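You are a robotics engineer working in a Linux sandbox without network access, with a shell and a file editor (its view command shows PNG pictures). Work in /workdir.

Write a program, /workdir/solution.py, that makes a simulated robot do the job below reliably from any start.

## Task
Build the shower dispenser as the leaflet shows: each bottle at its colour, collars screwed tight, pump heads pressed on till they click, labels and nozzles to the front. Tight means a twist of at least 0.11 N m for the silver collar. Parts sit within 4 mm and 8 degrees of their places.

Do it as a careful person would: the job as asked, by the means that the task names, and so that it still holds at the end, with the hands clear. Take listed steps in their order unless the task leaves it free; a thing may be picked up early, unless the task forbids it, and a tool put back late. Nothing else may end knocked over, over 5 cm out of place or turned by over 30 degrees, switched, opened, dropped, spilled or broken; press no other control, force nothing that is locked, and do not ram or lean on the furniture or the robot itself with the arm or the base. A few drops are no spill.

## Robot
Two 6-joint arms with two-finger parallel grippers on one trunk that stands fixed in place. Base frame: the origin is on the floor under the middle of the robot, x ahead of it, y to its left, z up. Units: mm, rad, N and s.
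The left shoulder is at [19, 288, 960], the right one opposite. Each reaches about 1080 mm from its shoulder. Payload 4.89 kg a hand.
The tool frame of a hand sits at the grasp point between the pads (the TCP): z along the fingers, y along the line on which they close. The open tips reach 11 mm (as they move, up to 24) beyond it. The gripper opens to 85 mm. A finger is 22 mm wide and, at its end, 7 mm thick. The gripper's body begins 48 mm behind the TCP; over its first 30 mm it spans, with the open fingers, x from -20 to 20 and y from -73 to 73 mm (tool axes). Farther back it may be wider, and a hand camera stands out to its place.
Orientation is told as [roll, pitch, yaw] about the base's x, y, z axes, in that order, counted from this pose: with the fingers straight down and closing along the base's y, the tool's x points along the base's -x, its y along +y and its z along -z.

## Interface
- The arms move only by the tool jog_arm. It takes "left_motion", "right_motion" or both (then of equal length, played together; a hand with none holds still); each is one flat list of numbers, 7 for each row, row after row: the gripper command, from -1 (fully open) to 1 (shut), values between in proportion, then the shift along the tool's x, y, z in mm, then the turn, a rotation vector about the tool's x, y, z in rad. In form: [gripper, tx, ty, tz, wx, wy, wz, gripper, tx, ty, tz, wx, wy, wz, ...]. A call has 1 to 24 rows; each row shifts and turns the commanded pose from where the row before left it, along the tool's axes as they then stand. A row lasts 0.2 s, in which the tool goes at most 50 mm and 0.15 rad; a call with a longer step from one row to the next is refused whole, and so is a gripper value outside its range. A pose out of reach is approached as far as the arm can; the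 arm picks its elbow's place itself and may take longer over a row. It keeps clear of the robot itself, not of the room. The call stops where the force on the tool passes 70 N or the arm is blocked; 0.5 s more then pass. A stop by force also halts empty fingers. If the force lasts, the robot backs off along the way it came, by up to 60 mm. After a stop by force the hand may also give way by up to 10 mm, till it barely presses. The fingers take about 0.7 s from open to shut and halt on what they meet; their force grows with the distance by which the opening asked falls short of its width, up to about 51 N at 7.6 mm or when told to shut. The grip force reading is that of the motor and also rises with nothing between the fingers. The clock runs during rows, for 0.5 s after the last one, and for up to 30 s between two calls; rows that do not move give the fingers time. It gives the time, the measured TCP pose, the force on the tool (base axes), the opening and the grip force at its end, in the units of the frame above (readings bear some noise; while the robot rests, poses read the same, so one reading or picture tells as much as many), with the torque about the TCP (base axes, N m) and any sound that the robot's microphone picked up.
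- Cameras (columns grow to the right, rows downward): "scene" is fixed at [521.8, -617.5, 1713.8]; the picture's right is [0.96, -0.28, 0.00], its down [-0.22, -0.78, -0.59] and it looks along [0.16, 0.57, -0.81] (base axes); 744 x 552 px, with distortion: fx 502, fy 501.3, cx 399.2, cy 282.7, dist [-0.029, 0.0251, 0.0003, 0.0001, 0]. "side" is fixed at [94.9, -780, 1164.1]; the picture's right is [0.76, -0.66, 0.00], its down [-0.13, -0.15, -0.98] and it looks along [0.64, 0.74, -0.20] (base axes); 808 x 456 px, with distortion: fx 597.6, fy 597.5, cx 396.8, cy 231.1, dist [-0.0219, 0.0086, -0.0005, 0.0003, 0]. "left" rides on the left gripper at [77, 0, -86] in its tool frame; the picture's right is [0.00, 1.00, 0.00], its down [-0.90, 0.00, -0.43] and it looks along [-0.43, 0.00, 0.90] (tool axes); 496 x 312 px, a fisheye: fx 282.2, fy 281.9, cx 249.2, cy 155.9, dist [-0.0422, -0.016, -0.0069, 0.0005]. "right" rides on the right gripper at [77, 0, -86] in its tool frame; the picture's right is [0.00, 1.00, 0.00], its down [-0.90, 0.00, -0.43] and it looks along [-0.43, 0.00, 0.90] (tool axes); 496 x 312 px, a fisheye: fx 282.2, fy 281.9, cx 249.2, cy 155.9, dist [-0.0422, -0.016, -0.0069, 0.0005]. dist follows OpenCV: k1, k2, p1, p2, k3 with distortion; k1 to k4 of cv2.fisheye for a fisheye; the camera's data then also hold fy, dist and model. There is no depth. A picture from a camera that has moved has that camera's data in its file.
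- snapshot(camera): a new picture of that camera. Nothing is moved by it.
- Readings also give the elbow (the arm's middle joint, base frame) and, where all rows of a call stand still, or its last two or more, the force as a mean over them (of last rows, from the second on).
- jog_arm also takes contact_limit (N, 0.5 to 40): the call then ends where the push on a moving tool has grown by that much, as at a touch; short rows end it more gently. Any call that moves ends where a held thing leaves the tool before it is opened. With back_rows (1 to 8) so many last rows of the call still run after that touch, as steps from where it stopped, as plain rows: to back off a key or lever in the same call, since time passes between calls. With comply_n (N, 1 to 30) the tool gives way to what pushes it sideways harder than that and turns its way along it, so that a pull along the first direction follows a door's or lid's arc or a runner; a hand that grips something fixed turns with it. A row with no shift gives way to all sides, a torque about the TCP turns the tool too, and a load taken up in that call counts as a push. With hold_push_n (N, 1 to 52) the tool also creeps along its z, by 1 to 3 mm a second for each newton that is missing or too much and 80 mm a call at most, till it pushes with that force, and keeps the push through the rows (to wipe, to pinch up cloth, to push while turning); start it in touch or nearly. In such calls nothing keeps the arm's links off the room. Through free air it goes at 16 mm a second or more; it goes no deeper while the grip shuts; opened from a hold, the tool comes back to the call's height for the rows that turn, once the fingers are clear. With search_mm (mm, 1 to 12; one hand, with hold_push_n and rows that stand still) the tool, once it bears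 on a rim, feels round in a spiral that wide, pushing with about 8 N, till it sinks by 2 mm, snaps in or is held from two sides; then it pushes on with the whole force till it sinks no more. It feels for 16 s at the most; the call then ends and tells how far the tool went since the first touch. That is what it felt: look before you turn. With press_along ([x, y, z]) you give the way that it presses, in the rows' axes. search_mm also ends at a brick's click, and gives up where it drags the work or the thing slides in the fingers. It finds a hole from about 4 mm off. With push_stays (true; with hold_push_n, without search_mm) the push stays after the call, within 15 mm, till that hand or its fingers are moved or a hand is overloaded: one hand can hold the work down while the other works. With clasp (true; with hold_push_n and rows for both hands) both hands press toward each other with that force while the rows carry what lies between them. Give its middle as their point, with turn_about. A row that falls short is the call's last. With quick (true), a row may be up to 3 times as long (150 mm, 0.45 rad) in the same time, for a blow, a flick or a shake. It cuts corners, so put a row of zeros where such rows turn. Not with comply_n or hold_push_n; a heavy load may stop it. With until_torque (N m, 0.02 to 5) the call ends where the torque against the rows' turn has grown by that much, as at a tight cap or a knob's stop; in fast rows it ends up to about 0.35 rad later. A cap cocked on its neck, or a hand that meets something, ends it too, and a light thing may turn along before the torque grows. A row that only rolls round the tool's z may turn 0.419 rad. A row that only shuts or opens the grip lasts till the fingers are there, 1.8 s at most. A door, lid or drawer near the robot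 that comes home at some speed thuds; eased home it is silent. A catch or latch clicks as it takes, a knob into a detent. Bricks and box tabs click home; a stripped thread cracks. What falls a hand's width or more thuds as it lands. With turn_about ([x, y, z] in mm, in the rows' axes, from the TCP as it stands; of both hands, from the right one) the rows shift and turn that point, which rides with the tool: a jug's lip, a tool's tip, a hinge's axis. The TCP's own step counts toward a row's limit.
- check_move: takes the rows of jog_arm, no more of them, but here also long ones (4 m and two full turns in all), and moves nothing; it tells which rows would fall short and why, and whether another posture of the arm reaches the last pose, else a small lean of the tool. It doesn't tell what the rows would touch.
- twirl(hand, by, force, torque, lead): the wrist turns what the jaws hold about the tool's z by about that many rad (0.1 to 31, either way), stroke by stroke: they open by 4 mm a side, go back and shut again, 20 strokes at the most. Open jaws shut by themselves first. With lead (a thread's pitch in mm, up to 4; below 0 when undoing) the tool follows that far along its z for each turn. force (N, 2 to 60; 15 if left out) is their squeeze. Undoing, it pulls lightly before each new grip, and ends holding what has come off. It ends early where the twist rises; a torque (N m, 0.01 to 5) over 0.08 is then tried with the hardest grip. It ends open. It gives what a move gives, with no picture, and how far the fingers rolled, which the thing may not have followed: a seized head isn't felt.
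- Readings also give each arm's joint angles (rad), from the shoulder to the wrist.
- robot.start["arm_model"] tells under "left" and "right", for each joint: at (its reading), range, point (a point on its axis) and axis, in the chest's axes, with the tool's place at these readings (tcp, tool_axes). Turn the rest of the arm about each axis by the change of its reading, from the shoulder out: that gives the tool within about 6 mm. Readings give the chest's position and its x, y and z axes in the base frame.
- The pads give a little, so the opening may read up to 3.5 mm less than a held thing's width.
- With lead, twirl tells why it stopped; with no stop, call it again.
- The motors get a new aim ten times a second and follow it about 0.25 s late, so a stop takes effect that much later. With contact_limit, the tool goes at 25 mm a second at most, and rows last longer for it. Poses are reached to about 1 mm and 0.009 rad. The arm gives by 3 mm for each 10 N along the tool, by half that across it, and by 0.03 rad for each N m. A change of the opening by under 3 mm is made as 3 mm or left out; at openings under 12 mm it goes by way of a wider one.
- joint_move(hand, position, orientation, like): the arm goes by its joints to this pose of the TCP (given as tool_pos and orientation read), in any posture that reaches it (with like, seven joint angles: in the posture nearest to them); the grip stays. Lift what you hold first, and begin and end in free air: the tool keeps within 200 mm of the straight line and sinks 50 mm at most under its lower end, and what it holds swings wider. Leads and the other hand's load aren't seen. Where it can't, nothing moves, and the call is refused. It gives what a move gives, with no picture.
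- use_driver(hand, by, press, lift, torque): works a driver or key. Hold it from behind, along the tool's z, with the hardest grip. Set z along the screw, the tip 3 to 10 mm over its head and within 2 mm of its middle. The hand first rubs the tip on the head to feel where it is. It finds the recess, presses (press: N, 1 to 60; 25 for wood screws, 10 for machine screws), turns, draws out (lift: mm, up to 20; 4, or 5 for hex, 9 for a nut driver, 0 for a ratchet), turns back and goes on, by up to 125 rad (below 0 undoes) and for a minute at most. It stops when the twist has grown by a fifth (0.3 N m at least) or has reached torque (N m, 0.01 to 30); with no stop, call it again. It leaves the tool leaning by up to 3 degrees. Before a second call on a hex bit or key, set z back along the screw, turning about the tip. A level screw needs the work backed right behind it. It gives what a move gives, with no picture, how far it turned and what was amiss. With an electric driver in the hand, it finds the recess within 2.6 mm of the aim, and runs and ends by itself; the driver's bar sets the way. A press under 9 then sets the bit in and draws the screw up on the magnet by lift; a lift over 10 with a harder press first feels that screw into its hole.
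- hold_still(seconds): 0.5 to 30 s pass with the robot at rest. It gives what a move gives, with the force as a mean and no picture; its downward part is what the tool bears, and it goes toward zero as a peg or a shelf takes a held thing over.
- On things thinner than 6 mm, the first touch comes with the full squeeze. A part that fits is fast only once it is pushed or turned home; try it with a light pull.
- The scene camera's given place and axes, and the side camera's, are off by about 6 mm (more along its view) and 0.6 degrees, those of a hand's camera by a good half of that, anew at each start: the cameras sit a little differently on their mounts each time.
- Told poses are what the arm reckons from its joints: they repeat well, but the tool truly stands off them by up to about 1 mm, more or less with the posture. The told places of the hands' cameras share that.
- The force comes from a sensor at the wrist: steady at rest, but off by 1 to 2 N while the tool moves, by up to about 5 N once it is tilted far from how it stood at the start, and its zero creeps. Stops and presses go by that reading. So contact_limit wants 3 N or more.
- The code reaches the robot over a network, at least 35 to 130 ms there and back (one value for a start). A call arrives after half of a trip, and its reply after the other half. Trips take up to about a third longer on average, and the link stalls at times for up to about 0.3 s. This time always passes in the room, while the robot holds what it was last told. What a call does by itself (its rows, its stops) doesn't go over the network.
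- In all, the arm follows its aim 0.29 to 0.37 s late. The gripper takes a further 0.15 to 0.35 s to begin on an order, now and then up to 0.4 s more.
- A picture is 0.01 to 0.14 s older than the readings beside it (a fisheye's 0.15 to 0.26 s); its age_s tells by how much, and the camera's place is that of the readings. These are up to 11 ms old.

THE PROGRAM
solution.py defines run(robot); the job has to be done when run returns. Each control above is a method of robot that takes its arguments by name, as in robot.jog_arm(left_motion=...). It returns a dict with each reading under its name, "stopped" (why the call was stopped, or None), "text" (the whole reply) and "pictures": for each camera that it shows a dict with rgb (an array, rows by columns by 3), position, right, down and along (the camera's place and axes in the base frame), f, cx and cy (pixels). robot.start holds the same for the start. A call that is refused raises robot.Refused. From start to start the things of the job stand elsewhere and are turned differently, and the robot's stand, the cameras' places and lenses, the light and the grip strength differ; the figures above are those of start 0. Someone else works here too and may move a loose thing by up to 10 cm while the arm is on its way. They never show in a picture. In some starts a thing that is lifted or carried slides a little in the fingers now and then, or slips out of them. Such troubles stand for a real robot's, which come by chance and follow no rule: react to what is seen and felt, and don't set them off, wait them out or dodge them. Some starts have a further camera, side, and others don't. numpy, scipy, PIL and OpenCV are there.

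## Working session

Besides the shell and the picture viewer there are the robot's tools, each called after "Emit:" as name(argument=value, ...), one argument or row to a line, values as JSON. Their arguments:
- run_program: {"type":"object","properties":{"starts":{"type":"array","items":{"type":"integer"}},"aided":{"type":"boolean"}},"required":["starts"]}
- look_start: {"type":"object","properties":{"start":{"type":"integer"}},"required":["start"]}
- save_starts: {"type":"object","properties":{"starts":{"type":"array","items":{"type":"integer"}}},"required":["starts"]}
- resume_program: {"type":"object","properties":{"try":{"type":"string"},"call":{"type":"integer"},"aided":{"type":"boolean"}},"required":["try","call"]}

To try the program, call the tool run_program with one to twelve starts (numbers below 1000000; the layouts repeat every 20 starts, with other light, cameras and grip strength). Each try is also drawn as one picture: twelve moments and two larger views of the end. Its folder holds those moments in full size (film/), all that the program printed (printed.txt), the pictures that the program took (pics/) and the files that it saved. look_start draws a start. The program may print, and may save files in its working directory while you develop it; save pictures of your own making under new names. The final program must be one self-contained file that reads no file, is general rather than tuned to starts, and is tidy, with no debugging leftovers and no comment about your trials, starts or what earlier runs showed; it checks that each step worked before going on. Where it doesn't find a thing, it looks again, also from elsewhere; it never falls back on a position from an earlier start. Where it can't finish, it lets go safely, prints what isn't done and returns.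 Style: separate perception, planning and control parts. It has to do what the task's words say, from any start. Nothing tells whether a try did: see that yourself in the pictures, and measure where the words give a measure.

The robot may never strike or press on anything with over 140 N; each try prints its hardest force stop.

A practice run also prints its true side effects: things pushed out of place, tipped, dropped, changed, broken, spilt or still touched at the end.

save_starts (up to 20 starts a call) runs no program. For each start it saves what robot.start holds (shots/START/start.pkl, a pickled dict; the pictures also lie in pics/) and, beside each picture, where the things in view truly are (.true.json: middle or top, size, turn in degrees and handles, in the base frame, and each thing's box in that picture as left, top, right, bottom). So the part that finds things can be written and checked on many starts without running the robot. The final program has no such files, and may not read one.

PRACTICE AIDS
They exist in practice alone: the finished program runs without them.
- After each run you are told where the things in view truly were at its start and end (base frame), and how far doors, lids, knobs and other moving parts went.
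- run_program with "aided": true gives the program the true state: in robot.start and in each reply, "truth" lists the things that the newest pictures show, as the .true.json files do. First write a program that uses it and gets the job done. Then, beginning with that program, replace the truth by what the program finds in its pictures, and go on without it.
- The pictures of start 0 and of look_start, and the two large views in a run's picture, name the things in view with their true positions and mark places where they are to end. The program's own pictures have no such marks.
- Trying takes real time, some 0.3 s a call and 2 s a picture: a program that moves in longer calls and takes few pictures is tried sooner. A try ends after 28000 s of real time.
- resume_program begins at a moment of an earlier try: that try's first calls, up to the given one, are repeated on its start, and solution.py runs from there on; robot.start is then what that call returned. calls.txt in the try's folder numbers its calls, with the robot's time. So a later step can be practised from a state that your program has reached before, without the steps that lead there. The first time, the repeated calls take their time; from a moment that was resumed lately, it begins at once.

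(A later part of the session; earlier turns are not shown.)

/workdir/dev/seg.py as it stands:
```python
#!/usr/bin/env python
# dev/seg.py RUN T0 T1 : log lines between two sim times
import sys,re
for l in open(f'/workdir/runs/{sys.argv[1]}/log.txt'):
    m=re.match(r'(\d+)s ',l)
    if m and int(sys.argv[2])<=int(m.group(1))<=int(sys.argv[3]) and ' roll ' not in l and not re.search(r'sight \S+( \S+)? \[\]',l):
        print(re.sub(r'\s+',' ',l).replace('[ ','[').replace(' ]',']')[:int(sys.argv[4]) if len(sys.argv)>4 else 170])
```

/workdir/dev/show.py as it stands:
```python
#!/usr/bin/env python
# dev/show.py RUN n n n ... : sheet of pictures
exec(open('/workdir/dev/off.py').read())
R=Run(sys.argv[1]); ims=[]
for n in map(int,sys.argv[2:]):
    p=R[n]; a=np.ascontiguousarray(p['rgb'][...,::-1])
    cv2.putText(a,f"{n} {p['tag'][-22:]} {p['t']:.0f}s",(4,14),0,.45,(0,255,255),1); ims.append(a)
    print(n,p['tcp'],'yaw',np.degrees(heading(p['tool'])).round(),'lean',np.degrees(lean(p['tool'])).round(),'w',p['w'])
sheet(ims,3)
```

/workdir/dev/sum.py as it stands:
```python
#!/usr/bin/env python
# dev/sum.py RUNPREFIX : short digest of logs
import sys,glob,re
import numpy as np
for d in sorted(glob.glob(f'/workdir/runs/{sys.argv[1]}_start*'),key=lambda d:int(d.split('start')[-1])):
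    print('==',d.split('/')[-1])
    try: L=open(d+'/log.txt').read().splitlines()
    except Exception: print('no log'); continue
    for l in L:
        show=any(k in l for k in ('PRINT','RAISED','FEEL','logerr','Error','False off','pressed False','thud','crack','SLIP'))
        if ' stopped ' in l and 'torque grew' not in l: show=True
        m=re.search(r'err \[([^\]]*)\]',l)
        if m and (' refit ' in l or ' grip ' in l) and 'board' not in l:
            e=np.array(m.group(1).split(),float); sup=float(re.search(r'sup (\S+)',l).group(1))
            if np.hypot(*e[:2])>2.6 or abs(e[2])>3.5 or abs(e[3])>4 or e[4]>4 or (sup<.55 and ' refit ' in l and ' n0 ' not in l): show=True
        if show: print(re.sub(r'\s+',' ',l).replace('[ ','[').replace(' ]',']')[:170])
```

Emit:
run_program(
  starts=[59,62,64,65,67,68,69,70,71,72,73,74],
  aided=true,
)

```text
start 59: the program ran to its end; ended at 795 s after 415 calls; force stops 0; side effects: none; picture: runs/017_start59/film.png
truly, at the start (base frame, mm): dispenser caddy middle [639.0, 24.0, 857.0], turned 65.0 degrees; green shampoo bottle middle [675.0, 223.0, 899.0], turned -84.0 degrees; white pump middle [711.0, -159.0, 906.0], turned -90.0 degrees; purple conditioner bottle middle [640.0, 392.0, 899.0], turned 130.0 degrees; white pump middle [710.0, -239.0, 906.0], turned -90.0 degrees; orange body wash bottle middle [667.0, 302.0, 899.0], turned -84.0 degrees; white pump middle [710.0, -319.0, 906.0], turned -90.0 degrees; black lock plate middle [577.0, 293.0, 857.0], turned -84.0 degrees; silver collar middle [654.0, -159.0, 855.0], turned -90.0 degrees; black pump head middle [594.0, -160.0, 856.0], turned 0.0 degrees; silver collar middle [653.0, -239.0, 855.0], turned -90.0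 degrees; black pump head middle [593.0, -240.0, 856.0], turned 0.0 degrees; silver collar middle [653.0, -319.0, 855.0], turned -90.0 degrees; black pump head middle [593.0, -320.0, 856.0], turned 0.0 degrees; bottle board middle [627.0, 298.0, 846.0], turned -84.0 degrees; pump board middle [648.0, -239.0, 878.0], turned -90.0 degrees
truly, at the end (base frame, mm): dispenser caddy middle [613.0, -46.0, 857.0], turned -89.0 degrees; green shampoo bottle middle [612.0, 13.0, 901.0], turned -89.0 degrees; white pump middle [612.0, 14.0, 921.0], turned -90.0 degrees; purple conditioner bottle middle [613.0, -46.0, 901.0], turned -91.0 degrees; white pump middle [613.0, -46.0, 921.0], turned -99.0 degrees; orange body wash bottle middle [614.0, -106.0, 901.0], turned -92.0 degrees; white pump middle [614.0, -106.0, 921.0], turned -91.0 degrees; black lock plate middle [612.0, -46.0, 935.0], turned -89.0 degrees; silver collar middle [612.0, 13.0, 950.0], turned -63.0 degrees; black pump head middle [601.0, 13.0, 978.0], turned -87.0 degrees; silver collar middle [613.0, -46.0, 950.0], turned -87.0 degrees; black pump head middle [602.0, -46.0, 978.0], turned -88.0 degrees; silver collar middle [614.0, -106.0, 950.0], turned -84.0 degrees; black pump head middle [603.0, -107.0, 978.0], turned -88.0 degrees; bottle board middle [627.0, 298.0, 846.0], turned -84.0 degrees; pump board middle [653.0, -278.0, 878.0], turned -89.0 degrees
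truly, parts that move: UV steriliser start button slides from 0 (shut) to 2 (open) mm: -0 at the start, -0 to -0 on the way, -0 at the end; UV steriliser lid turns from 0 (shut) to 105 (open) degrees: -0 at the start, -0 to -0 on the way, -0 at the end; wax pot's bail turns from 0 (shut) to 180 (open) degrees: -0 at the start, -0 to -0 on the way, -0 at the end; steamer nozzle turns from 0 (shut) to 30 (open) degrees: -0 at the start, -0 to -0 on the way, -0 at the end; nail drawer slides from 0 (shut) to 360 (open) mm: 0 at the start, 0 to 0 on the way, 0 at the end
Starting anew: the pump is not where it was.
The dispenser is built.
t 795 pics 80 real 1293

start 62: the program ran to its end; ended at 760 s after 373 calls; force stops 0; side effects: none; picture: runs/017_start62/film.png
truly, at the start (base frame, mm): dispenser caddy middle [642.0, 84.0, 857.0], turned -92.0 degrees; green shampoo bottle middle [679.0, 279.0, 899.0], turned -84.0 degrees; white pump middle [705.0, -139.0, 906.0], turned -92.0 degrees; purple conditioner bottle middle [668.0, 456.0, 899.0], turned -40.0 degrees; white pump middle [702.0, -219.0, 906.0], turned -92.0 degrees; orange body wash bottle middle [670.0, 358.0, 899.0], turned -84.0 degrees; white pump middle [699.0, -299.0, 906.0], turned -92.0 degrees; black lock plate middle [580.0, 348.0, 857.0], turned -84.0 degrees; silver collar middle [648.0, -137.0, 855.0], turned -92.0 degrees; black pump head middle [588.0, -135.0, 856.0], turned -2.0 degrees; silver collar middle [645.0, -216.0, 855.0], turned -92.0 degrees; black pump head middle [592.0, -221.0, 856.0], turned -84.0 degrees; silver collar middle [642.0, -296.0, 855.0], turned -92.0 degrees; black pump head middle [582.0, -295.0, 856.0], turned -2.0 degrees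; pump board middle [640.0, -216.0, 878.0], turned -92.0 degrees; bottle board middle [630.0, 354.0, 846.0], turned -84.0 degrees
truly, at the end (base frame, mm): dispenser caddy middle [615.0, 69.0, 857.0], turned -90.0 degrees; green shampoo bottle middle [615.0, 129.0, 901.0], turned -93.0 degrees; white pump middle [615.0, 129.0, 921.0], turned -106.0 degrees; purple conditioner bottle middle [615.0, 69.0, 901.0], turned -92.0 degrees; white pump middle [615.0, 70.0, 921.0], turned -97.0 degrees; orange body wash bottle middle [615.0, 9.0, 901.0], turned -93.0 degrees; white pump middle [615.0, 9.0, 921.0], turned -101.0 degrees; black lock plate middle [614.0, 69.0, 935.0], turned -90.0 degrees; silver collar middle [615.0, 129.0, 950.0], turned -97.0 degrees; black pump head middle [603.0, 129.0, 978.0], turned -89.0 degrees; silver collar middle [615.0, 69.0, 950.0], turned -93.0 degrees; black pump head middle [604.0, 69.0, 978.0], turned -90.0 degrees; silver collar middle [615.0, 9.0, 950.0], turned -94.0 degrees; black pump head middle [603.0, 9.0, 978.0], turned -89.0 degrees; bottle board middle [630.0, 354.0, 846.0], turned -84.0 degrees; pump board middle [640.0, -216.0, 878.0], turned -92.0 degrees
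truly, parts that move: make-up drawer slides from 0 (shut) to 360 (open) mm: 0 at the start, 0 to 0 on the way, 0 at the end; UV steriliser start button slides from 0 (shut) to 2 (open) mm: -0 at the start, -0 to -0 on the way, -0 at the end; UV steriliser lid turns from 0 (shut) to 105 (open) degrees: -0 at the start, -0 to -0 on the way, -0 at the end; wax pot's bail turns from 0 (shut) to 180 (open) degrees: -0 at the start, -0 to -0 on the way, -0 at the end; steamer nozzle turns from 0 (shut) to 30 (open) degrees: -0 at the start, -0 to -0 on the way, -0 at the end; nail drawer slides from 0 (shut) to 360 (open) mm: 0 at the start, 0 to 0 on the way, 0 at the end
The dispenser is built.
t 760 pics 70 real 1275

start 64: the program ran to its end; ended at 774 s after 391 calls; force stops 0; side effects: none; picture: runs/017_start64/film.png
truly, at the start (base frame, mm): dispenser caddy middle [669.0, -34.0, 857.0], turned -60.0 degrees; green shampoo bottle middle [728.0, 189.0, 899.0], turned -82.0 degrees; white pump middle [761.0, -226.0, 906.0], turned -91.0 degrees; purple conditioner bottle middle [705.0, 348.0, 899.0], turned -82.0 degrees; white pump middle [759.0, -306.0, 906.0], turned -91.0 degrees; orange body wash bottle middle [731.0, 274.0, 899.0], turned 175.0 degrees; white pump middle [758.0, -386.0, 906.0], turned -91.0 degrees; black lock plate middle [627.0, 256.0, 857.0], turned -82.0 degrees; silver collar middle [704.0, -225.0, 855.0], turned -91.0 degrees; black pump head middle [644.0, -225.0, 856.0], turned -1.0 degrees; silver collar middle [703.0, -305.0, 855.0], turned -91.0 degrees; black pump head middle [642.0, -305.0, 856.0], turned -1.0 degrees; silver collar middle [701.0, -385.0, 855.0], turned -91.0 degrees; black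 pump head middle [641.0, -385.0, 856.0], turned -1.0 degrees; pump board middle [698.0, -305.0, 878.0], turned -91.0 degrees; wax pot's bail middle [875.0, -480.0, 899.0], turned to -0.0 degrees (shut 0.0, open 180.0)
truly, at the end (base frame, mm): dispenser caddy middle [667.0, -21.0, 857.0], turned -90.0 degrees; green shampoo bottle middle [667.0, 39.0, 901.0], turned -92.0 degrees; white pump middle [666.0, 38.0, 921.0], turned -102.0 degrees; purple conditioner bottle middle [667.0, -21.0, 901.0], turned -92.0 degrees; white pump middle [667.0, -22.0, 921.0], turned -93.0 degrees; orange body wash bottle middle [667.0, -81.0, 901.0], turned -93.0 degrees; white pump middle [666.0, -82.0, 921.0], turned -92.0 degrees; black lock plate middle [667.0, -22.0, 935.0], turned -90.0 degrees; silver collar middle [667.0, 39.0, 950.0], turned -94.0 degrees; black pump head middle [655.0, 38.0, 978.0], turned -90.0 degrees; silver collar middle [667.0, -21.0, 950.0], turned -90.0 degrees; black pump head middle [656.0, -22.0, 978.0], turned -89.0 degrees; silver collar middle [667.0, -81.0, 950.0], turned -91.0 degrees; black pump head middle [655.0, -82.0, 978.0], turned -90.0 degrees; pump board middle [698.0, -305.0, 878.0], turned -91.0 degrees; bottle board middle [677.0, 263.0, 846.0], turned -82.0 degrees
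truly, parts that move: wax pot's bail turns from 0 (shut) to 180 (open) degrees: -0 at the start, -0 to -0 on the way, -0 at the end; make-up drawer slides from 0 (shut) to 360 (open) mm: 0 at the start, 0 to 0 on the way, 0 at the end; UV steriliser start button slides from 0 (shut) to 2 (open) mm: -0 at the start, -0 to -0 on the way, -0 at the end; steamer nozzle turns from 0 (shut) to 30 (open) degrees: -0 at the start, -0 to -0 on the way, -0 at the end; nail drawer slides from 0 (shut) to 360 (open) mm: 0 at the start, 0 to 0 on the way, 0 at the end
Turning a nozzle to the front.
The dispenser is built.
t 774 pics 71 real 1308

start 65: the program ran to its end; ended at 751 s after 388 calls; force stops 0; side effects: none; picture: runs/017_start65/film.png
truly, at the start (base frame, mm): dispenser caddy middle [578.0, 23.0, 857.0], turned -76.0 degrees; green shampoo bottle middle [628.0, 208.0, 899.0], turned -85.0 degrees; white pump middle [643.0, -182.0, 906.0], turned -87.0 degrees; purple conditioner bottle middle [614.0, 367.0, 899.0], turned -85.0 degrees; white pump middle [646.0, -262.0, 906.0], turned -87.0 degrees; orange body wash bottle middle [621.0, 287.0, 899.0], turned -85.0 degrees; white pump middle [650.0, -342.0, 906.0], turned -87.0 degrees; black lock plate middle [531.0, 280.0, 857.0], turned -85.0 degrees; silver collar middle [586.0, -185.0, 855.0], turned -87.0 degrees; black pump head middle [526.0, -189.0, 856.0], turned 3.0 degrees; silver collar middle [590.0, -265.0, 855.0], turned -87.0 degrees; black pump head middle [510.0, -264.0, 856.0], turned -31.0 degrees; silver collar middle [593.0, -345.0, 855.0], turned -87.0 degrees; black pump head middle [533.0, -348.0, 856.0], turned 3.0 degrees; pump board middle [585.0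, -265.0, 878.0], turned -87.0 degrees; wax pot's bail middle [775.0, -430.0, 899.0], turned to -0.0 degrees (shut 0.0, open 180.0)
truly, at the end (base frame, mm): dispenser caddy middle [563.0, 9.0, 857.0], turned -91.0 degrees; green shampoo bottle middle [564.0, 69.0, 901.0], turned -92.0 degrees; white pump middle [564.0, 69.0, 921.0], turned -88.0 degrees; purple conditioner bottle middle [563.0, 9.0, 901.0], turned -93.0 degrees; white pump middle [563.0, 9.0, 921.0], turned -94.0 degrees; orange body wash bottle middle [562.0, -51.0, 901.0], turned -93.0 degrees; white pump middle [562.0, -52.0, 921.0], turned -94.0 degrees; black lock plate middle [563.0, 10.0, 935.0], turned -90.0 degrees; silver collar middle [564.0, 69.0, 950.0], turned -85.0 degrees; black pump head middle [553.0, 68.0, 978.0], turned -88.0 degrees; silver collar middle [563.0, 9.0, 950.0], turned -91.0 degrees; black pump head middle [551.0, -52.0, 978.0], turned -90.0 degrees; silver collar middle [562.0, -51.0, 950.0], turned -89.0 degrees; black pump head middle [552.0, 9.0, 978.0], turned -89.0 degrees; bottle board middle [581.0, 284.0, 846.0], turned -85.0 degrees; pump board middle [584.0, -265.0, 878.0], turned -88.0 degrees
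truly, parts that move: wax pot's bail turns from 0 (shut) to 180 (open) degrees: -0 at the start, -0 to -0 on the way, -0 at the end; UV steriliser start button slides from 0 (shut) to 2 (open) mm: -0 at the start, -0 to -0 on the way, -0 at the end; nail drawer slides from 0 (shut) to 360 (open) mm: 0 at the start, 0 to 0 on the way, 0 at the end
The dispenser is built.
t 751 pics 70 real 1267

start 67: the program ran to its end; ended at 835 s after 413 calls; force stops 0; side effects: none; picture: runs/017_start67/film.png
truly, at the start (base frame, mm): dispenser caddy middle [580.0, 24.0, 857.0], turned 26.0 degrees; green shampoo bottle middle [639.0, 226.0, 899.0], turned -93.0 degrees; white pump middle [647.0, -177.0, 906.0], turned -89.0 degrees; purple conditioner bottle middle [648.0, 386.0, 899.0], turned -93.0 degrees; white pump middle [648.0, -257.0, 906.0], turned -89.0 degrees; orange body wash bottle middle [644.0, 306.0, 899.0], turned -93.0 degrees; white pump middle [650.0, -336.0, 906.0], turned -89.0 degrees; black lock plate middle [554.0, 311.0, 857.0], turned -93.0 degrees; silver collar middle [590.0, -178.0, 855.0], turned -89.0 degrees; black pump head middle [530.0, -181.0, 856.0], turned 1.0 degrees; silver collar middle [591.0, -258.0, 855.0], turned -89.0 degrees; black pump head middle [532.0, -261.0, 856.0], turned 1.0 degrees; silver collar middle [593.0, -338.0, 855.0], turned -89.0 degrees; black pump head middle [533.0, -341.0, 856.0], turned 1.0 degrees; pump board middle [586.0, -258.0, 878.0], turned -89.0 degrees; wax pot's bail middle [775.0, -430.0, 899.0], turned to -0.0 degrees (shut 0.0, open 180.0)
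truly, at the end (base frame, mm): dispenser caddy middle [575.0, 25.0, 857.0], turned -90.0 degrees; green shampoo bottle middle [575.0, 85.0, 901.0], turned -93.0 degrees; white pump middle [575.0, 85.0, 921.0], turned -68.0 degrees; purple conditioner bottle middle [576.0, 25.0, 901.0], turned -92.0 degrees; white pump middle [576.0, 25.0, 921.0], turned -90.0 degrees; orange body wash bottle middle [576.0, -35.0, 901.0], turned -92.0 degrees; white pump middle [575.0, -36.0, 921.0], turned -93.0 degrees; black lock plate middle [575.0, 24.0, 935.0], turned -90.0 degrees; silver collar middle [575.0, 85.0, 950.0], turned -86.0 degrees; black pump head middle [564.0, 85.0, 978.0], turned -89.0 degrees; silver collar middle [576.0, 25.0, 950.0], turned -101.0 degrees; black pump head middle [565.0, 25.0, 978.0], turned -90.0 degrees; silver collar middle [576.0, -35.0, 950.0], turned -88.0 degrees; black pump head middle [564.0, -36.0, 978.0], turned -90.0 degrees; bottle board middle [604.0, 308.0, 846.0], turned -93.0 degrees; pump board middle [586.0, -258.0, 878.0], turned -89.0 degrees
truly, parts that move: wax pot's bail turns from 0 (shut) to 180 (open) degrees: -0 at the start, -0 to -0 on the way, -0 at the end; make-up drawer slides from 0 (shut) to 360 (open) mm: 0 at the start, 0 to 0 on the way, 0 at the end; UV steriliser start button slides from 0 (shut) to 2 (open) mm: -0 at the start, -0 to -0 on the way, -0 at the end; UV steriliser lid turns from 0 (shut) to 105 (open) degrees: -0 at the start, -0 to -0 on the way, -0 at the end; nail drawer slides from 0 (shut) to 360 (open) mm: 0 at the start, 0 to 0 on the way, 0 at the end
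The dispenser is built.
t 835 pics 82 real 1363

start 68: the program ran to its end; ended at 758 s after 390 calls; force stops 0; side effects: none; picture: runs/017_start68/film.png
truly, at the start (base frame, mm): dispenser caddy middle [638.0, -41.0, 857.0], turned -175.0 degrees; green shampoo bottle middle [691.0, 239.0, 899.0], turned -89.0 degrees; white pump middle [705.0, -160.0, 906.0], turned -87.0 degrees; purple conditioner bottle middle [680.0, 417.0, 899.0], turned -136.0 degrees; white pump middle [710.0, -240.0, 906.0], turned -87.0 degrees; orange body wash bottle middle [690.0, 319.0, 899.0], turned -89.0 degrees; white pump middle [715.0, -320.0, 906.0], turned -87.0 degrees; black lock plate middle [600.0, 318.0, 857.0], turned -89.0 degrees; silver collar middle [648.0, -164.0, 855.0], turned -87.0 degrees; black pump head middle [589.0, -168.0, 856.0], turned 3.0 degrees; silver collar middle [653.0, -244.0, 855.0], turned -87.0 degrees; black pump head middle [593.0, -248.0, 856.0], turned 3.0 degrees; silver collar middle [658.0, -323.0, 855.0], turned -87.0 degrees; black pump head middle [598.0, -328.0, 856.0], turned 3.0 degrees; pump board middle [648.0, -244.0, 878.0], turned -87.0 degrees; wax pot's bail middle [825.0, -430.0, 899.0], turned to -0.0 degrees (shut 0.0, open 180.0)
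truly, at the end (base frame, mm): dispenser caddy middle [629.0, 37.0, 857.0], turned -90.0 degrees; green shampoo bottle middle [629.0, 98.0, 901.0], turned -92.0 degrees; white pump middle [628.0, 98.0, 921.0], turned -88.0 degrees; purple conditioner bottle middle [629.0, 38.0, 901.0], turned -93.0 degrees; white pump middle [629.0, 37.0, 921.0], turned -92.0 degrees; orange body wash bottle middle [629.0, -22.0, 901.0], turned -92.0 degrees; white pump middle [629.0, -22.0, 921.0], turned -90.0 degrees; black lock plate middle [628.0, 37.0, 935.0], turned -90.0 degrees; silver collar middle [629.0, 98.0, 950.0], turned -87.0 degrees; black pump head middle [617.0, 97.0, 978.0], turned -88.0 degrees; silver collar middle [629.0, 38.0, 950.0], turned -89.0 degrees; black pump head middle [618.0, 37.0, 978.0], turned -88.0 degrees; silver collar middle [629.0, -22.0, 950.0], turned -87.0 degrees; black pump head middle [618.0, -22.0, 978.0], turned -89.0 degrees; bottle board middle [650.0, 318.0, 846.0], turned -89.0 degrees; pump board middle [648.0, -244.0, 878.0], turned -87.0 degrees
truly, parts that move: wax pot's bail turns from 0 (shut) to 180 (open) degrees: -0 at the start, -0 to -0 on the way, -0 at the end; make-up drawer slides from 0 (shut) to 360 (open) mm: 0 at the start, 0 to 0 on the way, 0 at the end; UV steriliser start button slides from 0 (shut) to 2 (open) mm: -0 at the start, -0 to -0 on the way, -0 at the end; UV steriliser lid turns from 0 (shut) to 105 (open) degrees: -0 at the start, -0 to -0 on the way, -0 at the end; steamer nozzle turns from 0 (shut) to 30 (open) degrees: -0 at the start, -0 to -0 on the way, -0 at the end; nail drawer slides from 0 (shut) to 360 (open) mm: 0 at the start, 0 to 0 on the way, 0 at the end
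The dispenser is built.
t 758 pics 72 real 1287

start 69: the program ran to its end; ended at 797 s after 401 calls; force stops 0; side effects: none; picture: runs/017_start69/film.png
truly, at the start (base frame, mm): dispenser caddy middle [688.0, -22.0, 857.0], turned 16.0 degrees; green shampoo bottle middle [733.0, 172.0, 899.0], turned -91.0 degrees; white pump middle [744.0, -190.0, 906.0], turned -86.0 degrees; purple conditioner bottle middle [725.0, 316.0, 899.0], turned 107.0 degrees; white pump middle [750.0, -270.0, 906.0], turned -86.0 degrees; orange body wash bottle middle [748.0, 245.0, 899.0], turned 114.0 degrees; white pump middle [756.0, -349.0, 906.0], turned -86.0 degrees; black lock plate middle [643.0, 253.0, 857.0], turned -91.0 degrees; silver collar middle [687.0, -194.0, 855.0], turned -86.0 degrees; black pump head middle [627.0, -200.0, 856.0], turned 4.0 degrees; silver collar middle [693.0, -274.0, 855.0], turned -86.0 degrees; black pump head middle [633.0, -279.0, 856.0], turned 4.0 degrees; silver collar middle [699.0, -354.0, 855.0], turned -86.0 degrees; black pump head middle [639.0, -359.0, 856.0], turned 4.0 degrees; pump board middle [688.0, -274.0, 878.0], turned -86.0 degrees; bottle board middle [693.0, 253.0, 846.0], turned -91.0 degrees
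truly, at the end (base frame, mm): dispenser caddy middle [671.0, -10.0, 857.0], turned -90.0 degrees; green shampoo bottle middle [672.0, 50.0, 901.0], turned -92.0 degrees; white pump middle [671.0, 50.0, 921.0], turned -106.0 degrees; purple conditioner bottle middle [671.0, -10.0, 901.0], turned -93.0 degrees; white pump middle [671.0, -9.0, 921.0], turned -91.0 degrees; orange body wash bottle middle [671.0, -70.0, 901.0], turned -93.0 degrees; white pump middle [672.0, -70.0, 921.0], turned -96.0 degrees; black lock plate middle [671.0, -9.0, 935.0], turned -90.0 degrees; silver collar middle [672.0, 50.0, 950.0], turned -88.0 degrees; black pump head middle [660.0, 49.0, 978.0], turned -89.0 degrees; silver collar middle [671.0, -10.0, 950.0], turned -86.0 degrees; black pump head middle [660.0, -9.0, 978.0], turned -90.0 degrees; silver collar middle [671.0, -70.0, 950.0], turned -84.0 degrees; black pump head middle [661.0, -70.0, 978.0], turned -89.0 degrees; pump board middle [688.0, -274.0, 878.0], turned -86.0 degrees; bottle board middle [693.0, 253.0, 846.0], turned -91.0 degrees
truly, parts that move: make-up drawer slides from 0 (shut) to 360 (open) mm: 0 at the start, 0 to 0 on the way, 0 at the end; UV steriliser start button slides from 0 (shut) to 2 (open) mm: -0 at the start, -0 to -0 on the way, -0 at the end; UV steriliser lid turns from 0 (shut) to 105 (open) degrees: -0 at the start, -0 to -0 on the way, -0 at the end; wax pot's bail turns from 0 (shut) to 180 (open) degrees: -0 at the start, -0 to -0 on the way, -0 at the end; steamer nozzle turns from 0 (shut) to 30 (open) degrees: -0 at the start, -0 to -0 on the way, -0 at the end; nail drawer slides from 0 (shut) to 360 (open) mm: 0 at the start, 0 to 0 on the way, 0 at the end
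The dispenser is built.
t 797 pics 73 real 1311

start 70: the program ran to its end; ended at 775 s after 381 calls; force stops 0; side effects: none; picture: runs/017_start70/film.png
truly, at the start (base frame, mm): dispenser caddy middle [595.0, 100.0, 857.0], turned 120.0 degrees; green shampoo bottle middle [636.0, 332.0, 899.0], turned -86.0 degrees; white pump middle [643.0, -81.0, 906.0], turned -88.0 degrees; purple conditioner bottle middle [625.0, 492.0, 899.0], turned -86.0 degrees; white pump middle [647.0, -161.0, 906.0], turned -88.0 degrees; orange body wash bottle middle [630.0, 412.0, 899.0], turned -86.0 degrees; white pump middle [650.0, -241.0, 906.0], turned -88.0 degrees; black lock plate middle [541.0, 406.0, 857.0], turned -86.0 degrees; silver collar middle [586.0, -83.0, 855.0], turned -88.0 degrees; black pump head middle [526.0, -87.0, 856.0], turned 2.0 degrees; silver collar middle [590.0, -163.0, 855.0], turned -88.0 degrees; black pump head middle [530.0, -167.0, 856.0], turned 2.0 degrees; silver collar middle [593.0, -243.0, 855.0], turned -88.0 degrees; black pump head middle [533.0, -247.0, 856.0], turned 2.0 degrees; pump board middle [585.0, -163.0, 878.0], turned -88.0 degrees; wax pot's bail middle [775.0, -330.0, 899.0], turned to -0.0 degrees (shut 0.0, open 180.0)
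truly, at the end (base frame, mm): dispenser caddy middle [567.0, 123.0, 857.0], turned -90.0 degrees; green shampoo bottle middle [567.0, 182.0, 901.0], turned -89.0 degrees; white pump middle [567.0, 183.0, 921.0], turned -84.0 degrees; purple conditioner bottle middle [568.0, 123.0, 901.0], turned -92.0 degrees; white pump middle [567.0, 123.0, 921.0], turned -89.0 degrees; orange body wash bottle middle [568.0, 63.0, 901.0], turned -92.0 degrees; white pump middle [568.0, 62.0, 921.0], turned -99.0 degrees; black lock plate middle [566.0, 123.0, 935.0], turned -90.0 degrees; silver collar middle [567.0, 182.0, 950.0], turned -84.0 degrees; black pump head middle [556.0, 183.0, 978.0], turned -89.0 degrees; silver collar middle [568.0, 123.0, 950.0], turned -86.0 degrees; black pump head middle [555.0, 123.0, 978.0], turned -89.0 degrees; silver collar middle [568.0, 63.0, 950.0], turned -92.0 degrees; black pump head middle [556.0, 62.0, 978.0], turned -89.0 degrees; bottle board middle [590.0, 409.0, 846.0], turned -86.0 degrees; UV steriliser start button middle [744.0, 400.0, 868.0], slid to -0.0 (shut 0.0, open 2.0)
truly, parts that move: wax pot's bail turns from 0 (shut) to 180 (open) degrees: -0 at the start, -0 to -0 on the way, -0 at the end; UV steriliser start button slides from 0 (shut) to 2 (open) mm: -0 at the start, -0 to -0 on the way, -0 at the end; make-up drawer slides from 0 (shut) to 360 (open) mm: 0 at the start, 0 to 0 on the way, 0 at the end; UV steriliser lid turns from 0 (shut) to 105 (open) degrees: -0 at the start, -0 to -0 on the way, -0 at the end; nail drawer slides from 0 (shut) to 360 (open) mm: 0 at the start, 0 to 0 on the way, 0 at the end
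The dispenser is built.
t 775 pics 70 real 1303

start 71: the program ran to its end; ended at 740 s after 373 calls; force stops 0; side effects: none; picture: runs/017_start71/film.png
truly, at the start (base frame, mm): dispenser caddy middle [641.0, 120.0, 857.0], turned 141.0 degrees; green shampoo bottle middle [674.0, 316.0, 899.0], turned -91.0 degrees; white pump middle [699.0, -52.0, 906.0], turned -88.0 degrees; purple conditioner bottle middle [675.0, 476.0, 899.0], turned -91.0 degrees; white pump middle [703.0, -132.0, 906.0], turned -88.0 degrees; orange body wash bottle middle [675.0, 396.0, 899.0], turned -91.0 degrees; white pump middle [706.0, -212.0, 906.0], turned -88.0 degrees; black lock plate middle [585.0, 397.0, 857.0], turned -91.0 degrees; silver collar middle [643.0, -54.0, 855.0], turned -88.0 degrees; black pump head middle [583.0, -58.0, 856.0], turned 2.0 degrees; silver collar middle [646.0, -134.0, 855.0], turned -88.0 degrees; black pump head middle [584.0, -120.0, 856.0], turned 14.0 degrees; silver collar middle [649.0, -214.0, 855.0], turned -88.0 degrees; black pump head middle [576.0, -215.0, 856.0], turned 167.0 degrees; bottle board middle [635.0, 396.0, 846.0], turned -91.0 degrees; UV steriliser start button middle [793.0, 400.0, 868.0], slid to -0.0 (shut 0.0, open 2.0)
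truly, at the end (base frame, mm): dispenser caddy middle [607.0, 123.0, 857.0], turned -89.0 degrees; green shampoo bottle middle [607.0, 183.0, 901.0], turned -93.0 degrees; white pump middle [606.0, 184.0, 921.0], turned -117.0 degrees; purple conditioner bottle middle [607.0, 123.0, 901.0], turned -92.0 degrees; white pump middle [608.0, 123.0, 921.0], turned -96.0 degrees; orange body wash bottle middle [608.0, 63.0, 901.0], turned -92.0 degrees; white pump middle [607.0, 63.0, 921.0], turned -85.0 degrees; black lock plate middle [607.0, 124.0, 935.0], turned -89.0 degrees; silver collar middle [607.0, 183.0, 950.0], turned -91.0 degrees; black pump head middle [595.0, 183.0, 978.0], turned -88.0 degrees; silver collar middle [607.0, 123.0, 950.0], turned -89.0 degrees; black pump head middle [596.0, 123.0, 978.0], turned -88.0 degrees; silver collar middle [608.0, 63.0, 950.0], turned -84.0 degrees; black pump head middle [596.0, 63.0, 978.0], turned -88.0 degrees; bottle board middle [635.0, 396.0, 846.0], turned -91.0 degrees; UV steriliser start button middle [793.0, 400.0, 868.0], slid to -0.0 (shut 0.0, open 2.0)
truly, parts that move: UV steriliser start button slides from 0 (shut) to 2 (open) mm: -0 at the start, -0 to -0 on the way, -0 at the end; wax pot's bail turns from 0 (shut) to 180 (open) degrees: -0 at the start, -0 to -0 on the way, -0 at the end; nail drawer slides from 0 (shut) to 360 (open) mm: 0 at the start, 0 to 0 on the way, 0 at the end
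The dispenser is built.
t 740 pics 70 real 1263

start 72: the program ran to its end; ended at 899 s after 431 calls; force stops 0; side effects: none; picture: runs/017_start72/film.png
truly, at the start (base frame, mm): dispenser caddy middle [630.0, 26.0, 857.0], turned 28.0 degrees; green shampoo bottle middle [672.0, 275.0, 899.0], turned -84.0 degrees; white pump middle [707.0, -130.0, 906.0], turned -93.0 degrees; purple conditioner bottle middle [671.0, 432.0, 899.0], turned 153.0 degrees; white pump middle [702.0, -210.0, 906.0], turned -93.0 degrees; orange body wash bottle middle [664.0, 355.0, 899.0], turned -84.0 degrees; white pump middle [697.0, -290.0, 906.0], turned -93.0 degrees; black lock plate middle [575.0, 346.0, 857.0], turned -84.0 degrees; silver collar middle [650.0, -127.0, 855.0], turned -93.0 degrees; black pump head middle [590.0, -124.0, 856.0], turned -3.0 degrees; silver collar middle [632.0, -183.0, 855.0], turned 43.0 degrees; black pump head middle [585.0, -204.0, 856.0], turned -3.0 degrees; silver collar middle [640.0, -286.0, 855.0], turned -93.0 degrees; black pump head middle [556.0, -290.0, 856.0], turned -105.0 degrees; bottle board middle [625.0, 351.0, 846.0], turned -84.0 degrees; pump board middle [640.0, -206.0, 878.0], turned -93.0 degrees
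truly, at the end (base frame, mm): dispenser caddy middle [613.0, 73.0, 857.0], turned -91.0 degrees; green shampoo bottle middle [614.0, 134.0, 901.0], turned -92.0 degrees; white pump middle [614.0, 134.0, 921.0], turned -101.0 degrees; purple conditioner bottle middle [613.0, 73.0, 901.0], turned -93.0 degrees; white pump middle [613.0, 73.0, 921.0], turned -118.0 degrees; orange body wash bottle middle [612.0, 14.0, 901.0], turned -93.0 degrees; white pump middle [612.0, 13.0, 921.0], turned -94.0 degrees; black lock plate middle [613.0, 75.0, 935.0], turned -92.0 degrees; silver collar middle [614.0, 134.0, 950.0], turned 108.0 degrees; black pump head middle [602.0, 133.0, 978.0], turned -90.0 degrees; silver collar middle [613.0, 73.0, 950.0], turned 75.0 degrees; black pump head middle [601.0, 73.0, 978.0], turned -89.0 degrees; silver collar middle [612.0, 14.0, 950.0], turned -95.0 degrees; black pump head middle [601.0, 13.0, 978.0], turned -90.0 degrees; bottle board middle [625.0, 351.0, 846.0], turned -84.0 degrees; pump board middle [640.0, -206.0, 878.0], turned -93.0 degrees
truly, parts that move: make-up drawer slides from 0 (shut) to 360 (open) mm: 0 at the start, 0 to 0 on the way, 0 at the end; UV steriliser start button slides from 0 (shut) to 2 (open) mm: -0 at the start, -0 to -0 on the way, -0 at the end; UV steriliser lid turns from 0 (shut) to 105 (open) degrees: -0 at the start, -0 to -0 on the way, -0 at the end; wax pot's bail turns from 0 (shut) to 180 (open) degrees: -0 at the start, -0 to -0 on the way, -0 at the end; nail drawer slides from 0 (shut) to 360 (open) mm: 0 at the start, 0 to 0 on the way, 0 at the end
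Starting anew: the pump head slipped out of the fingers.
Setting the pump head down to take it anew.
The dispenser is built.
t 899 pics 84 real 1416

start 73: the program ran to its end; ended at 766 s after 373 calls; force stops 0; side effects: none; picture: runs/017_start73/film.png
truly, at the start (base frame, mm): dispenser caddy middle [591.0, 15.0, 857.0], turned 167.0 degrees; green shampoo bottle middle [622.0, 160.0, 899.0], turned -85.0 degrees; white pump middle [642.0, -200.0, 906.0], turned -94.0 degrees; purple conditioner bottle middle [607.0, 337.0, 899.0], turned -174.0 degrees; white pump middle [637.0, -280.0, 906.0], turned -94.0 degrees; orange body wash bottle middle [630.0, 255.0, 899.0], turned 28.0 degrees; white pump middle [632.0, -360.0, 906.0], turned -94.0 degrees; black lock plate middle [525.0, 231.0, 857.0], turned -85.0 degrees; silver collar middle [586.0, -196.0, 855.0], turned -94.0 degrees; black pump head middle [526.0, -193.0, 856.0], turned -4.0 degrees; silver collar middle [580.0, -276.0, 855.0], turned -94.0 degrees; black pump head middle [520.0, -273.0, 856.0], turned -4.0 degrees; silver collar middle [575.0, -356.0, 855.0], turned -94.0 degrees; black pump head middle [515.0, -353.0, 856.0], turned -4.0 degrees; pump board middle [575.0, -276.0, 878.0], turned -94.0 degrees; wax pot's bail middle [775.0, -480.0, 899.0], turned to -0.0 degrees (shut 0.0, open 180.0)
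truly, at the end (base frame, mm): dispenser caddy middle [554.0, -21.0, 857.0], turned -90.0 degrees; green shampoo bottle middle [555.0, 40.0, 901.0], turned -90.0 degrees; white pump middle [555.0, 40.0, 921.0], turned -99.0 degrees; purple conditioner bottle middle [554.0, -21.0, 901.0], turned -93.0 degrees; white pump middle [554.0, -22.0, 921.0], turned -99.0 degrees; orange body wash bottle middle [554.0, -81.0, 901.0], turned -93.0 degrees; white pump middle [554.0, -81.0, 921.0], turned -113.0 degrees; black lock plate middle [553.0, -21.0, 935.0], turned -90.0 degrees; silver collar middle [555.0, 40.0, 950.0], turned -92.0 degrees; black pump head middle [544.0, 40.0, 978.0], turned -89.0 degrees; silver collar middle [554.0, -21.0, 950.0], turned -95.0 degrees; black pump head middle [543.0, -22.0, 978.0], turned -89.0 degrees; silver collar middle [554.0, -81.0, 950.0], turned -91.0 degrees; black pump head middle [543.0, -81.0, 978.0], turned -89.0 degrees; pump board middle [575.0, -276.0, 878.0], turned -94.0 degrees; bottle board middle [575.0, 236.0, 846.0], turned -85.0 degrees
truly, parts that move: wax pot's bail turns from 0 (shut) to 180 (open) degrees: -0 at the start, -0 to -0 on the way, -0 at the end; UV steriliser start button slides from 0 (shut) to 2 (open) mm: -0 at the start, -0 to -0 on the way, -0 at the end; UV steriliser lid turns from 0 (shut) to 105 (open) degrees: -0 at the start, -0 to -0 on the way, -0 at the end; nail drawer slides from 0 (shut) to 360 (open) mm: 0 at the start, 0 to 0 on the way, 0 at the end
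The dispenser is built.
t 766 pics 73 real 1254

start 74: the program ran to its end; ended at 974 s after 471 calls; force stops 0; side effects: none; picture: runs/017_start74/film.png
truly, at the start (base frame, mm): dispenser caddy middle [684.0, -26.0, 857.0], turned 47.0 degrees; green shampoo bottle middle [724.0, 190.0, 899.0], turned -94.0 degrees; white pump middle [754.0, -227.0, 906.0], turned -93.0 degrees; purple conditioner bottle middle [718.0, 364.0, 899.0], turned 59.0 degrees; white pump middle [749.0, -307.0, 906.0], turned -93.0 degrees; orange body wash bottle middle [729.0, 270.0, 899.0], turned -94.0 degrees; white pump middle [744.0, -387.0, 906.0], turned -93.0 degrees; black lock plate middle [639.0, 276.0, 857.0], turned -94.0 degrees; silver collar middle [697.0, -223.0, 855.0], turned -93.0 degrees; black pump head middle [634.0, -219.0, 856.0], turned -165.0 degrees; silver collar middle [692.0, -303.0, 855.0], turned -93.0 degrees; black pump head middle [618.0, -287.0, 856.0], turned 176.0 degrees; silver collar middle [688.0, -383.0, 855.0], turned -93.0 degrees; black pump head middle [622.0, -377.0, 856.0], turned -141.0 degrees; pump board middle [687.0, -303.0, 878.0], turned -93.0 degrees; bottle board middle [689.0, 273.0, 846.0], turned -94.0 degrees
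truly, at the end (base frame, mm): dispenser caddy middle [672.0, -4.0, 857.0], turned -102.0 degrees; green shampoo bottle middle [685.0, 55.0, 901.0], turned -105.0 degrees; white pump middle [685.0, 55.0, 921.0], turned -114.0 degrees; purple conditioner bottle middle [673.0, -4.0, 901.0], turned -105.0 degrees; white pump middle [673.0, -4.0, 921.0], turned -112.0 degrees; orange body wash bottle middle [659.0, -63.0, 901.0], turned -104.0 degrees; white pump middle [660.0, -64.0, 921.0], turned -108.0 degrees; black lock plate middle [672.0, -3.0, 935.0], turned -103.0 degrees; silver collar middle [685.0, 55.0, 950.0], turned -104.0 degrees; black pump head middle [674.0, 57.0, 978.0], turned -102.0 degrees; silver collar middle [673.0, -4.0, 950.0], turned -106.0 degrees; black pump head middle [649.0, -61.0, 978.0], turned -102.0 degrees; silver collar middle [659.0, -63.0, 950.0], turned -107.0 degrees; black pump head middle [662.0, -1.0, 978.0], turned -101.0 degrees; pump board middle [683.0, -305.0, 878.0], turned -93.0 degrees; bottle board middle [689.0, 273.0, 846.0], turned -94.0 degrees
truly, parts that move: make-up drawer slides from 0 (shut) to 360 (open) mm: 0 at the start, 0 to 0 on the way, 0 at the end; UV steriliser start button slides from 0 (shut) to 2 (open) mm: -0 at the start, -0 to -0 on the way, -0 at the end; UV steriliser lid turns from 0 (shut) to 105 (open) degrees: -0 at the start, -0 to -0 on the way, -0 at the end; wax pot's bail turns from 0 (shut) to 180 (open) degrees: -0 at the start, -0 to -0 on the way, -0 at the end; steamer nozzle turns from 0 (shut) to 30 (open) degrees: -0 at the start, -0 to -0 on the way, -0 at the end; nail drawer slides from 0 (shut) to 360 (open) mm: 0 at the start, 0 to 0 on the way, 0 at the end
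The orange bottle did not go home.
The orange bottle did not go home.
The orange bottle did not go home.
Starting anew: the orange bottle would not go home.
The dispenser is built.
t 974 pics 100 real 1434
```

```bash
cd /workdir
python dev/sum.py 017 | cut -c1-150 | grep -v "The dispenser is built"
```

```text
== 017_start59
145s FEEL caught at [-0.1 -0.2 24.] [-0.3 -0.1 0.2]
150s FEEL caught at [0.1 0.4 4.9] [-0.2 0.4 2.]
209s #31 refit caddy sup 0.26 n113 d [-4.3 -2.7 0.] 3.3 err [0.6 73.3 0.4 2.5 0.]
220s #34 refit caddy sup 0.67 n281 d [1.8 -0.4 0.] -1.6 err [-1.5 59.5 0.4 0.5 0.]
220s #34 refit caddy sup 0.58 n355 d [-0.4 1.4 0.] 1.7 err [1.5 -60.4 0.4 0.2 0.]
226s #35 grip purple bottle w 44.8 sup 1 d [0. 0. 0.] [0. 0. 0.] after err [-0.8 -0.1 6.2 0.1 1.]
232s FEEL caught at [0. -0. 11.7] [0.1 -0.2 2.2]
288s take RAISED Lost('the pump is not where it was')
288s PRINT Starting anew: the pump is not where it was.
672s FEEL caught at [0.3 0.1 4.9] [-0.5 -0.1 1.4]
724s FEEL caught at [0.6 0.4 4.2] [-0.4 0.3 0.8]
777s FEEL caught at [0.3 0.2 4.4] [-0.3 0.1 1.7]
== 017_start62
160s #25 grip orange bottle w 44.9 sup 1 d [0. 0. 0.] [0. 0. 0.] after err [0.5 -1.5 4.7 0.2 0.]
187s #28 refit purple bottle sup 0.79 n210 d [0.4 -0.1 0.] 1.4 err [2.2 -1.5 0.7 0.1 0.]
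445s #55 grip collar w 31.9 sup 1 d [-3.3 0. 3.2] [-0. 2. 0.] after err [3.4 -0.4 -2.9 -0. 0.]
== 017_start64
619s #61 grip pump head w 22.4 sup 1 d [0. 0. 0.] [0. 0. 0.] after err [-0.3 0.1 0.1 -10.1 2.]
639s PRINT Turning a nozzle to the front.
697s FEEL caught at [0.5 0.5 5.3] [-0.7 0.1 2.4]
753s FEEL caught at [0.1 0.3 5.1] [0.3 0.8 1.9]
== 017_start65
626s FEEL caught at [0.3 -0.4 5.] [0.2 -0.7 1.9]
679s FEEL caught at [0.2 0.1 4.6] [0.2 -1.1 1.7]
712s #69 grip pump head w 22.4 sup 1 d [0. -0. 0.] [0. -0. 2.] after err [0.7 -0.3 1.3 -0.8 5.]
732s FEEL caught at [-0. 0.2 4.7] [0. -0.5 0.6]
== 017_start67
246s #38 refit green bottle top sup 0.76 n153 d [0.2 -0.4 0.] 3.8 err [0.2 1.2 -0.4 4.4 0.]
295s #45 refit green bottle top sup 0.00 n0 d [0. 0. 0.] 0.0 err [1.1 0.7 -0.4 4.1 0.]
308s #46 refit lock plate top sup 0.75 n196 d [2.7 0.8 -2.8] -0.7 err [1.7 2.4 -3.2 -0. 0.]
338s #52 refit green bottle top sup 1.00 n28 d [0.1 0.5 0.] 0.0 err [0. 0.4 -0.4 4.1 0.]
601s #70 grip collar w 31.9 sup 1 d [-3.1 -0. 2.6] [-0. 2.2 0.] after err [2.8 -0.3 -2.5 -0. 1.]
708s FEEL caught at [0.5 0.4 4.7] [0.4 0.3 1.8]
760s FEEL caught at [-0.5 -0.1 5.1] [0.4 -0.1 1.9]
814s FEEL caught at [-0.2 0.3 5.1] [0.8 0.2 1.1]
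== 017_start68
700s #68 refit caddy sup 0.91 n84 d [-0.1 -3.7 0.] -0.1 err [-0.1 -3.7 0.1 0. 0.]
738s FEEL caught at [0.7 -0.1 4.8] [-1.2 -0.1 2.9]
== 017_start69
199s #29 refit orange bottle top sup 0.46 n153 d [-0.2 0.1 0.] 6.4 err [0.3 -0. -0.1 5.3 0.]
252s #36 refit orange bottle top sup 1.00 n33 d [0. -0.2 0.] 0.0 err [0.6 -0.6 -0.1 5.1 0.]
351s #51 refit orange bottle top sup 0.98 n29 d [0.4 -0.4 0.] 0.0 err [0.5 -0.2 -0.1 5.4 0.]
777s FEEL caught at [0.2 -0.2 4.9] [-0.3 0.1 2.9]
== 017_start70
698s FEEL caught at [0.4 -0.4 4.8] [0.5 0.3 1.1]
754s FEEL caught at [0.9 -0.4 5.1] [-0.1 0.3 1.6]
== 017_start71
672s FEEL caught at [0.2 0. 4.] [-0.6 -1.1 2.2]
== 017_start72
214s FEEL caught at [-0.2 0.1 4.7] [-0.5 0.3 1.2]
662s FEEL caught at [0.2 0.4 4.7] [-0.2 0.5 1.1]
695s heard thud
695s stopped stopped in row 10 (right hand): the held thing left the tool; the commanded pose is now the measured one
695s SLIP pump head at [599.6 -101.6 995.7] from [585.4 -192.8 846.5] caddy [612. 74. 838.5]
695s PRINT Starting anew: the pump head slipped out of the fingers.
737s #72 refit pump head sup 0.91 n126 d [0.6 0.1 0.] 0.6 err [-0. -1.5 0.2 -178.7 180.]
743s #73 refit pump head sup 0.69 n125 d [0.3 0.2 0.] -1.0 err [0.3 -1.6 0.2 -179.7 180.]
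744s PRINT Setting the pump head down to take it anew.
826s FEEL caught at [0.5 0.4 4.7] [0.2 0.4 1.6]
878s FEEL caught at [0.2 0.1 5.1] [0.8 0.4 0.1]
== 017_start73
746s FEEL caught at [-0.4 0.2 4.3] [0.1 0.3 2.5]
== 017_start74
165s #26 grip orange bottle w 44.8 sup 1 d [0. 0. 0.] [0. 0. 0.] after err [0.2 -1.8 15.9 0.2 0.]
171s FEEL caught at [-0. -0.7 15.4] [0. -0.4 0.7]
175s FEEL caught at [-0.2 -0.7 15.6] [0. -3.5 -0.4]
178s FEEL caught at [0.1 1.1 15.3] [-0.2 -0.7 0.4]
181s FEEL caught at [0.4 -0.6 15.5] [-0.2 -0.3 0.4]
185s FEEL caught at [-0.6 0.6 15.3] [-0.6 -0.5 1.]
188s FEEL caught at [0.6 -1. 15.7] [-0.1 -3.7 -0.1]
191s FEEL caught at [-0.4 2.3 15.6] [-0.6 3.7 -0.5]
191s lowered orange bottle False off [-0.8 0.1 15.6] F [-0.6 3.7 -0.5]
191s PRINT The orange bottle did not go home.
204s #29 refit caddy sup 0.54 n444 d [-0.1 1.5 0.] -2.8 err [-0.7 -60.2 0.1 0.3 0.]
204s #29 refit caddy sup 0.33 n426 d [-3.1 1.9 0.] -1.3 err [1.6 -122. 0.1 1.8 0.]
210s #30 grip orange bottle w 44.8 sup 1 d [0. 0. 0.] [0. 0. 0.] after err [-0.4 -1.5 19. -0.1 1.]
217s FEEL caught at [-0.4 -0.2 18.6] [0.1 -0.2 1.4]
220s FEEL caught at [0.2 -1.3 18.5] [0.8 -4.3 0.8]
224s FEEL caught at [-0.4 1.5 18.2] [0.1 0. 1.4]
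227s FEEL caught at [0.7 -0.4 18.] [0.9 0.3 0.5]
230s FEEL caught at [-1. 0.5 18.4] [-0.5 -0.8 1.]
234s FEEL caught at [0.2 -1.4 18.3] [-0.5 -3.4 -0.4]
237s FEEL caught at [0.1 2.4 18.2] [0.1 2.4 1.2]
237s lowered orange bottle False off [-0. 0.4 18.2] F [0.1 2.4 1.2]
237s PRINT The orange bottle did not go home.
249s #33 refit caddy sup 0.55 n467 d [0.7 2. 0.] 1.5 err [-7.1 -60.3 0.1 -0.1 0.]
249s #33 refit caddy sup 0.47 n306 d [-0.8 -1.9 0.] -0.7 err [53.6 -66.8 0.1 -89.2 0.]
255s #34 grip orange bottle w 44.8 sup 1 d [0. 0. 0.] [0. 0. 0.] after err [0.2 -1.5 18.2 0.3 0.]
262s FEEL caught at [-0.3 -0.6 18.3] [-1.4 -2.9 1.5]
265s FEEL caught at [-0.2 0. 18.] [-0.3 -3.2 0.2]
269s FEEL caught at [0.5 0.9 18.] [-0.1 0. 0.2]
272s FEEL caught at [0.3 0. 18.] [0.1 0.3 1.]
276s FEEL caught at [-0.3 -0. 17.9] [-1.1 0.7 1.2]
279s FEEL caught at [-0.2 -1.1 17.8] [-0.9 -1.9 1.6]
282s FEEL caught at [0.8 2.1 18.] [-1. 3.4 0.8]
282s lowered orange bottle False off [0.4 -0.3 18.] F [-1. 3.4 0.8]
282s PRINT The orange bottle did not go home.
294s #37 refit caddy sup 0.55 n495 d [1.6 2.6 0.] -0.7 err [-13.4 -58.8 0.1 0.1 0.]
294s #37 refit caddy sup 0.41 n322 d [-0.5 -2.2 0.] -1.1 err [46.6 -68.9 0.1 -87.2 0.]
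294s PRINT Starting anew: the orange bottle would not go home.
304s FEEL caught at [-0.5 -0.8 17.9] [0.1 -0.6 1.4]
410s #55 grip orange bottle w 44.8 sup 1 d [0. 0. 0.] [0. 0. 0.] after err [-0.3 0.1 4.3 0.2 0.]
418s FEEL caught at [-0.1 0.2 4.3] [-1. -0.1 1.3]
445s #59 grip purple bottle w 44.8 sup 1 d [0. 0. 0.] [0. 0. 0.] after err [-0.3 -0.9 4. -0.4 0.]
948s #99 grip pump head w 22.4 sup 1 d [0. 0. 0.] [-0. -0. -2.6] after err [0.2 0.4 1.9 -0.1 7.]
968s #100 refit pump head top sup 0.76 n96 d [-0.1 -1.7 0.] -2.2 err [-0.6 -0.4 2.1 -2.7 6.]
```

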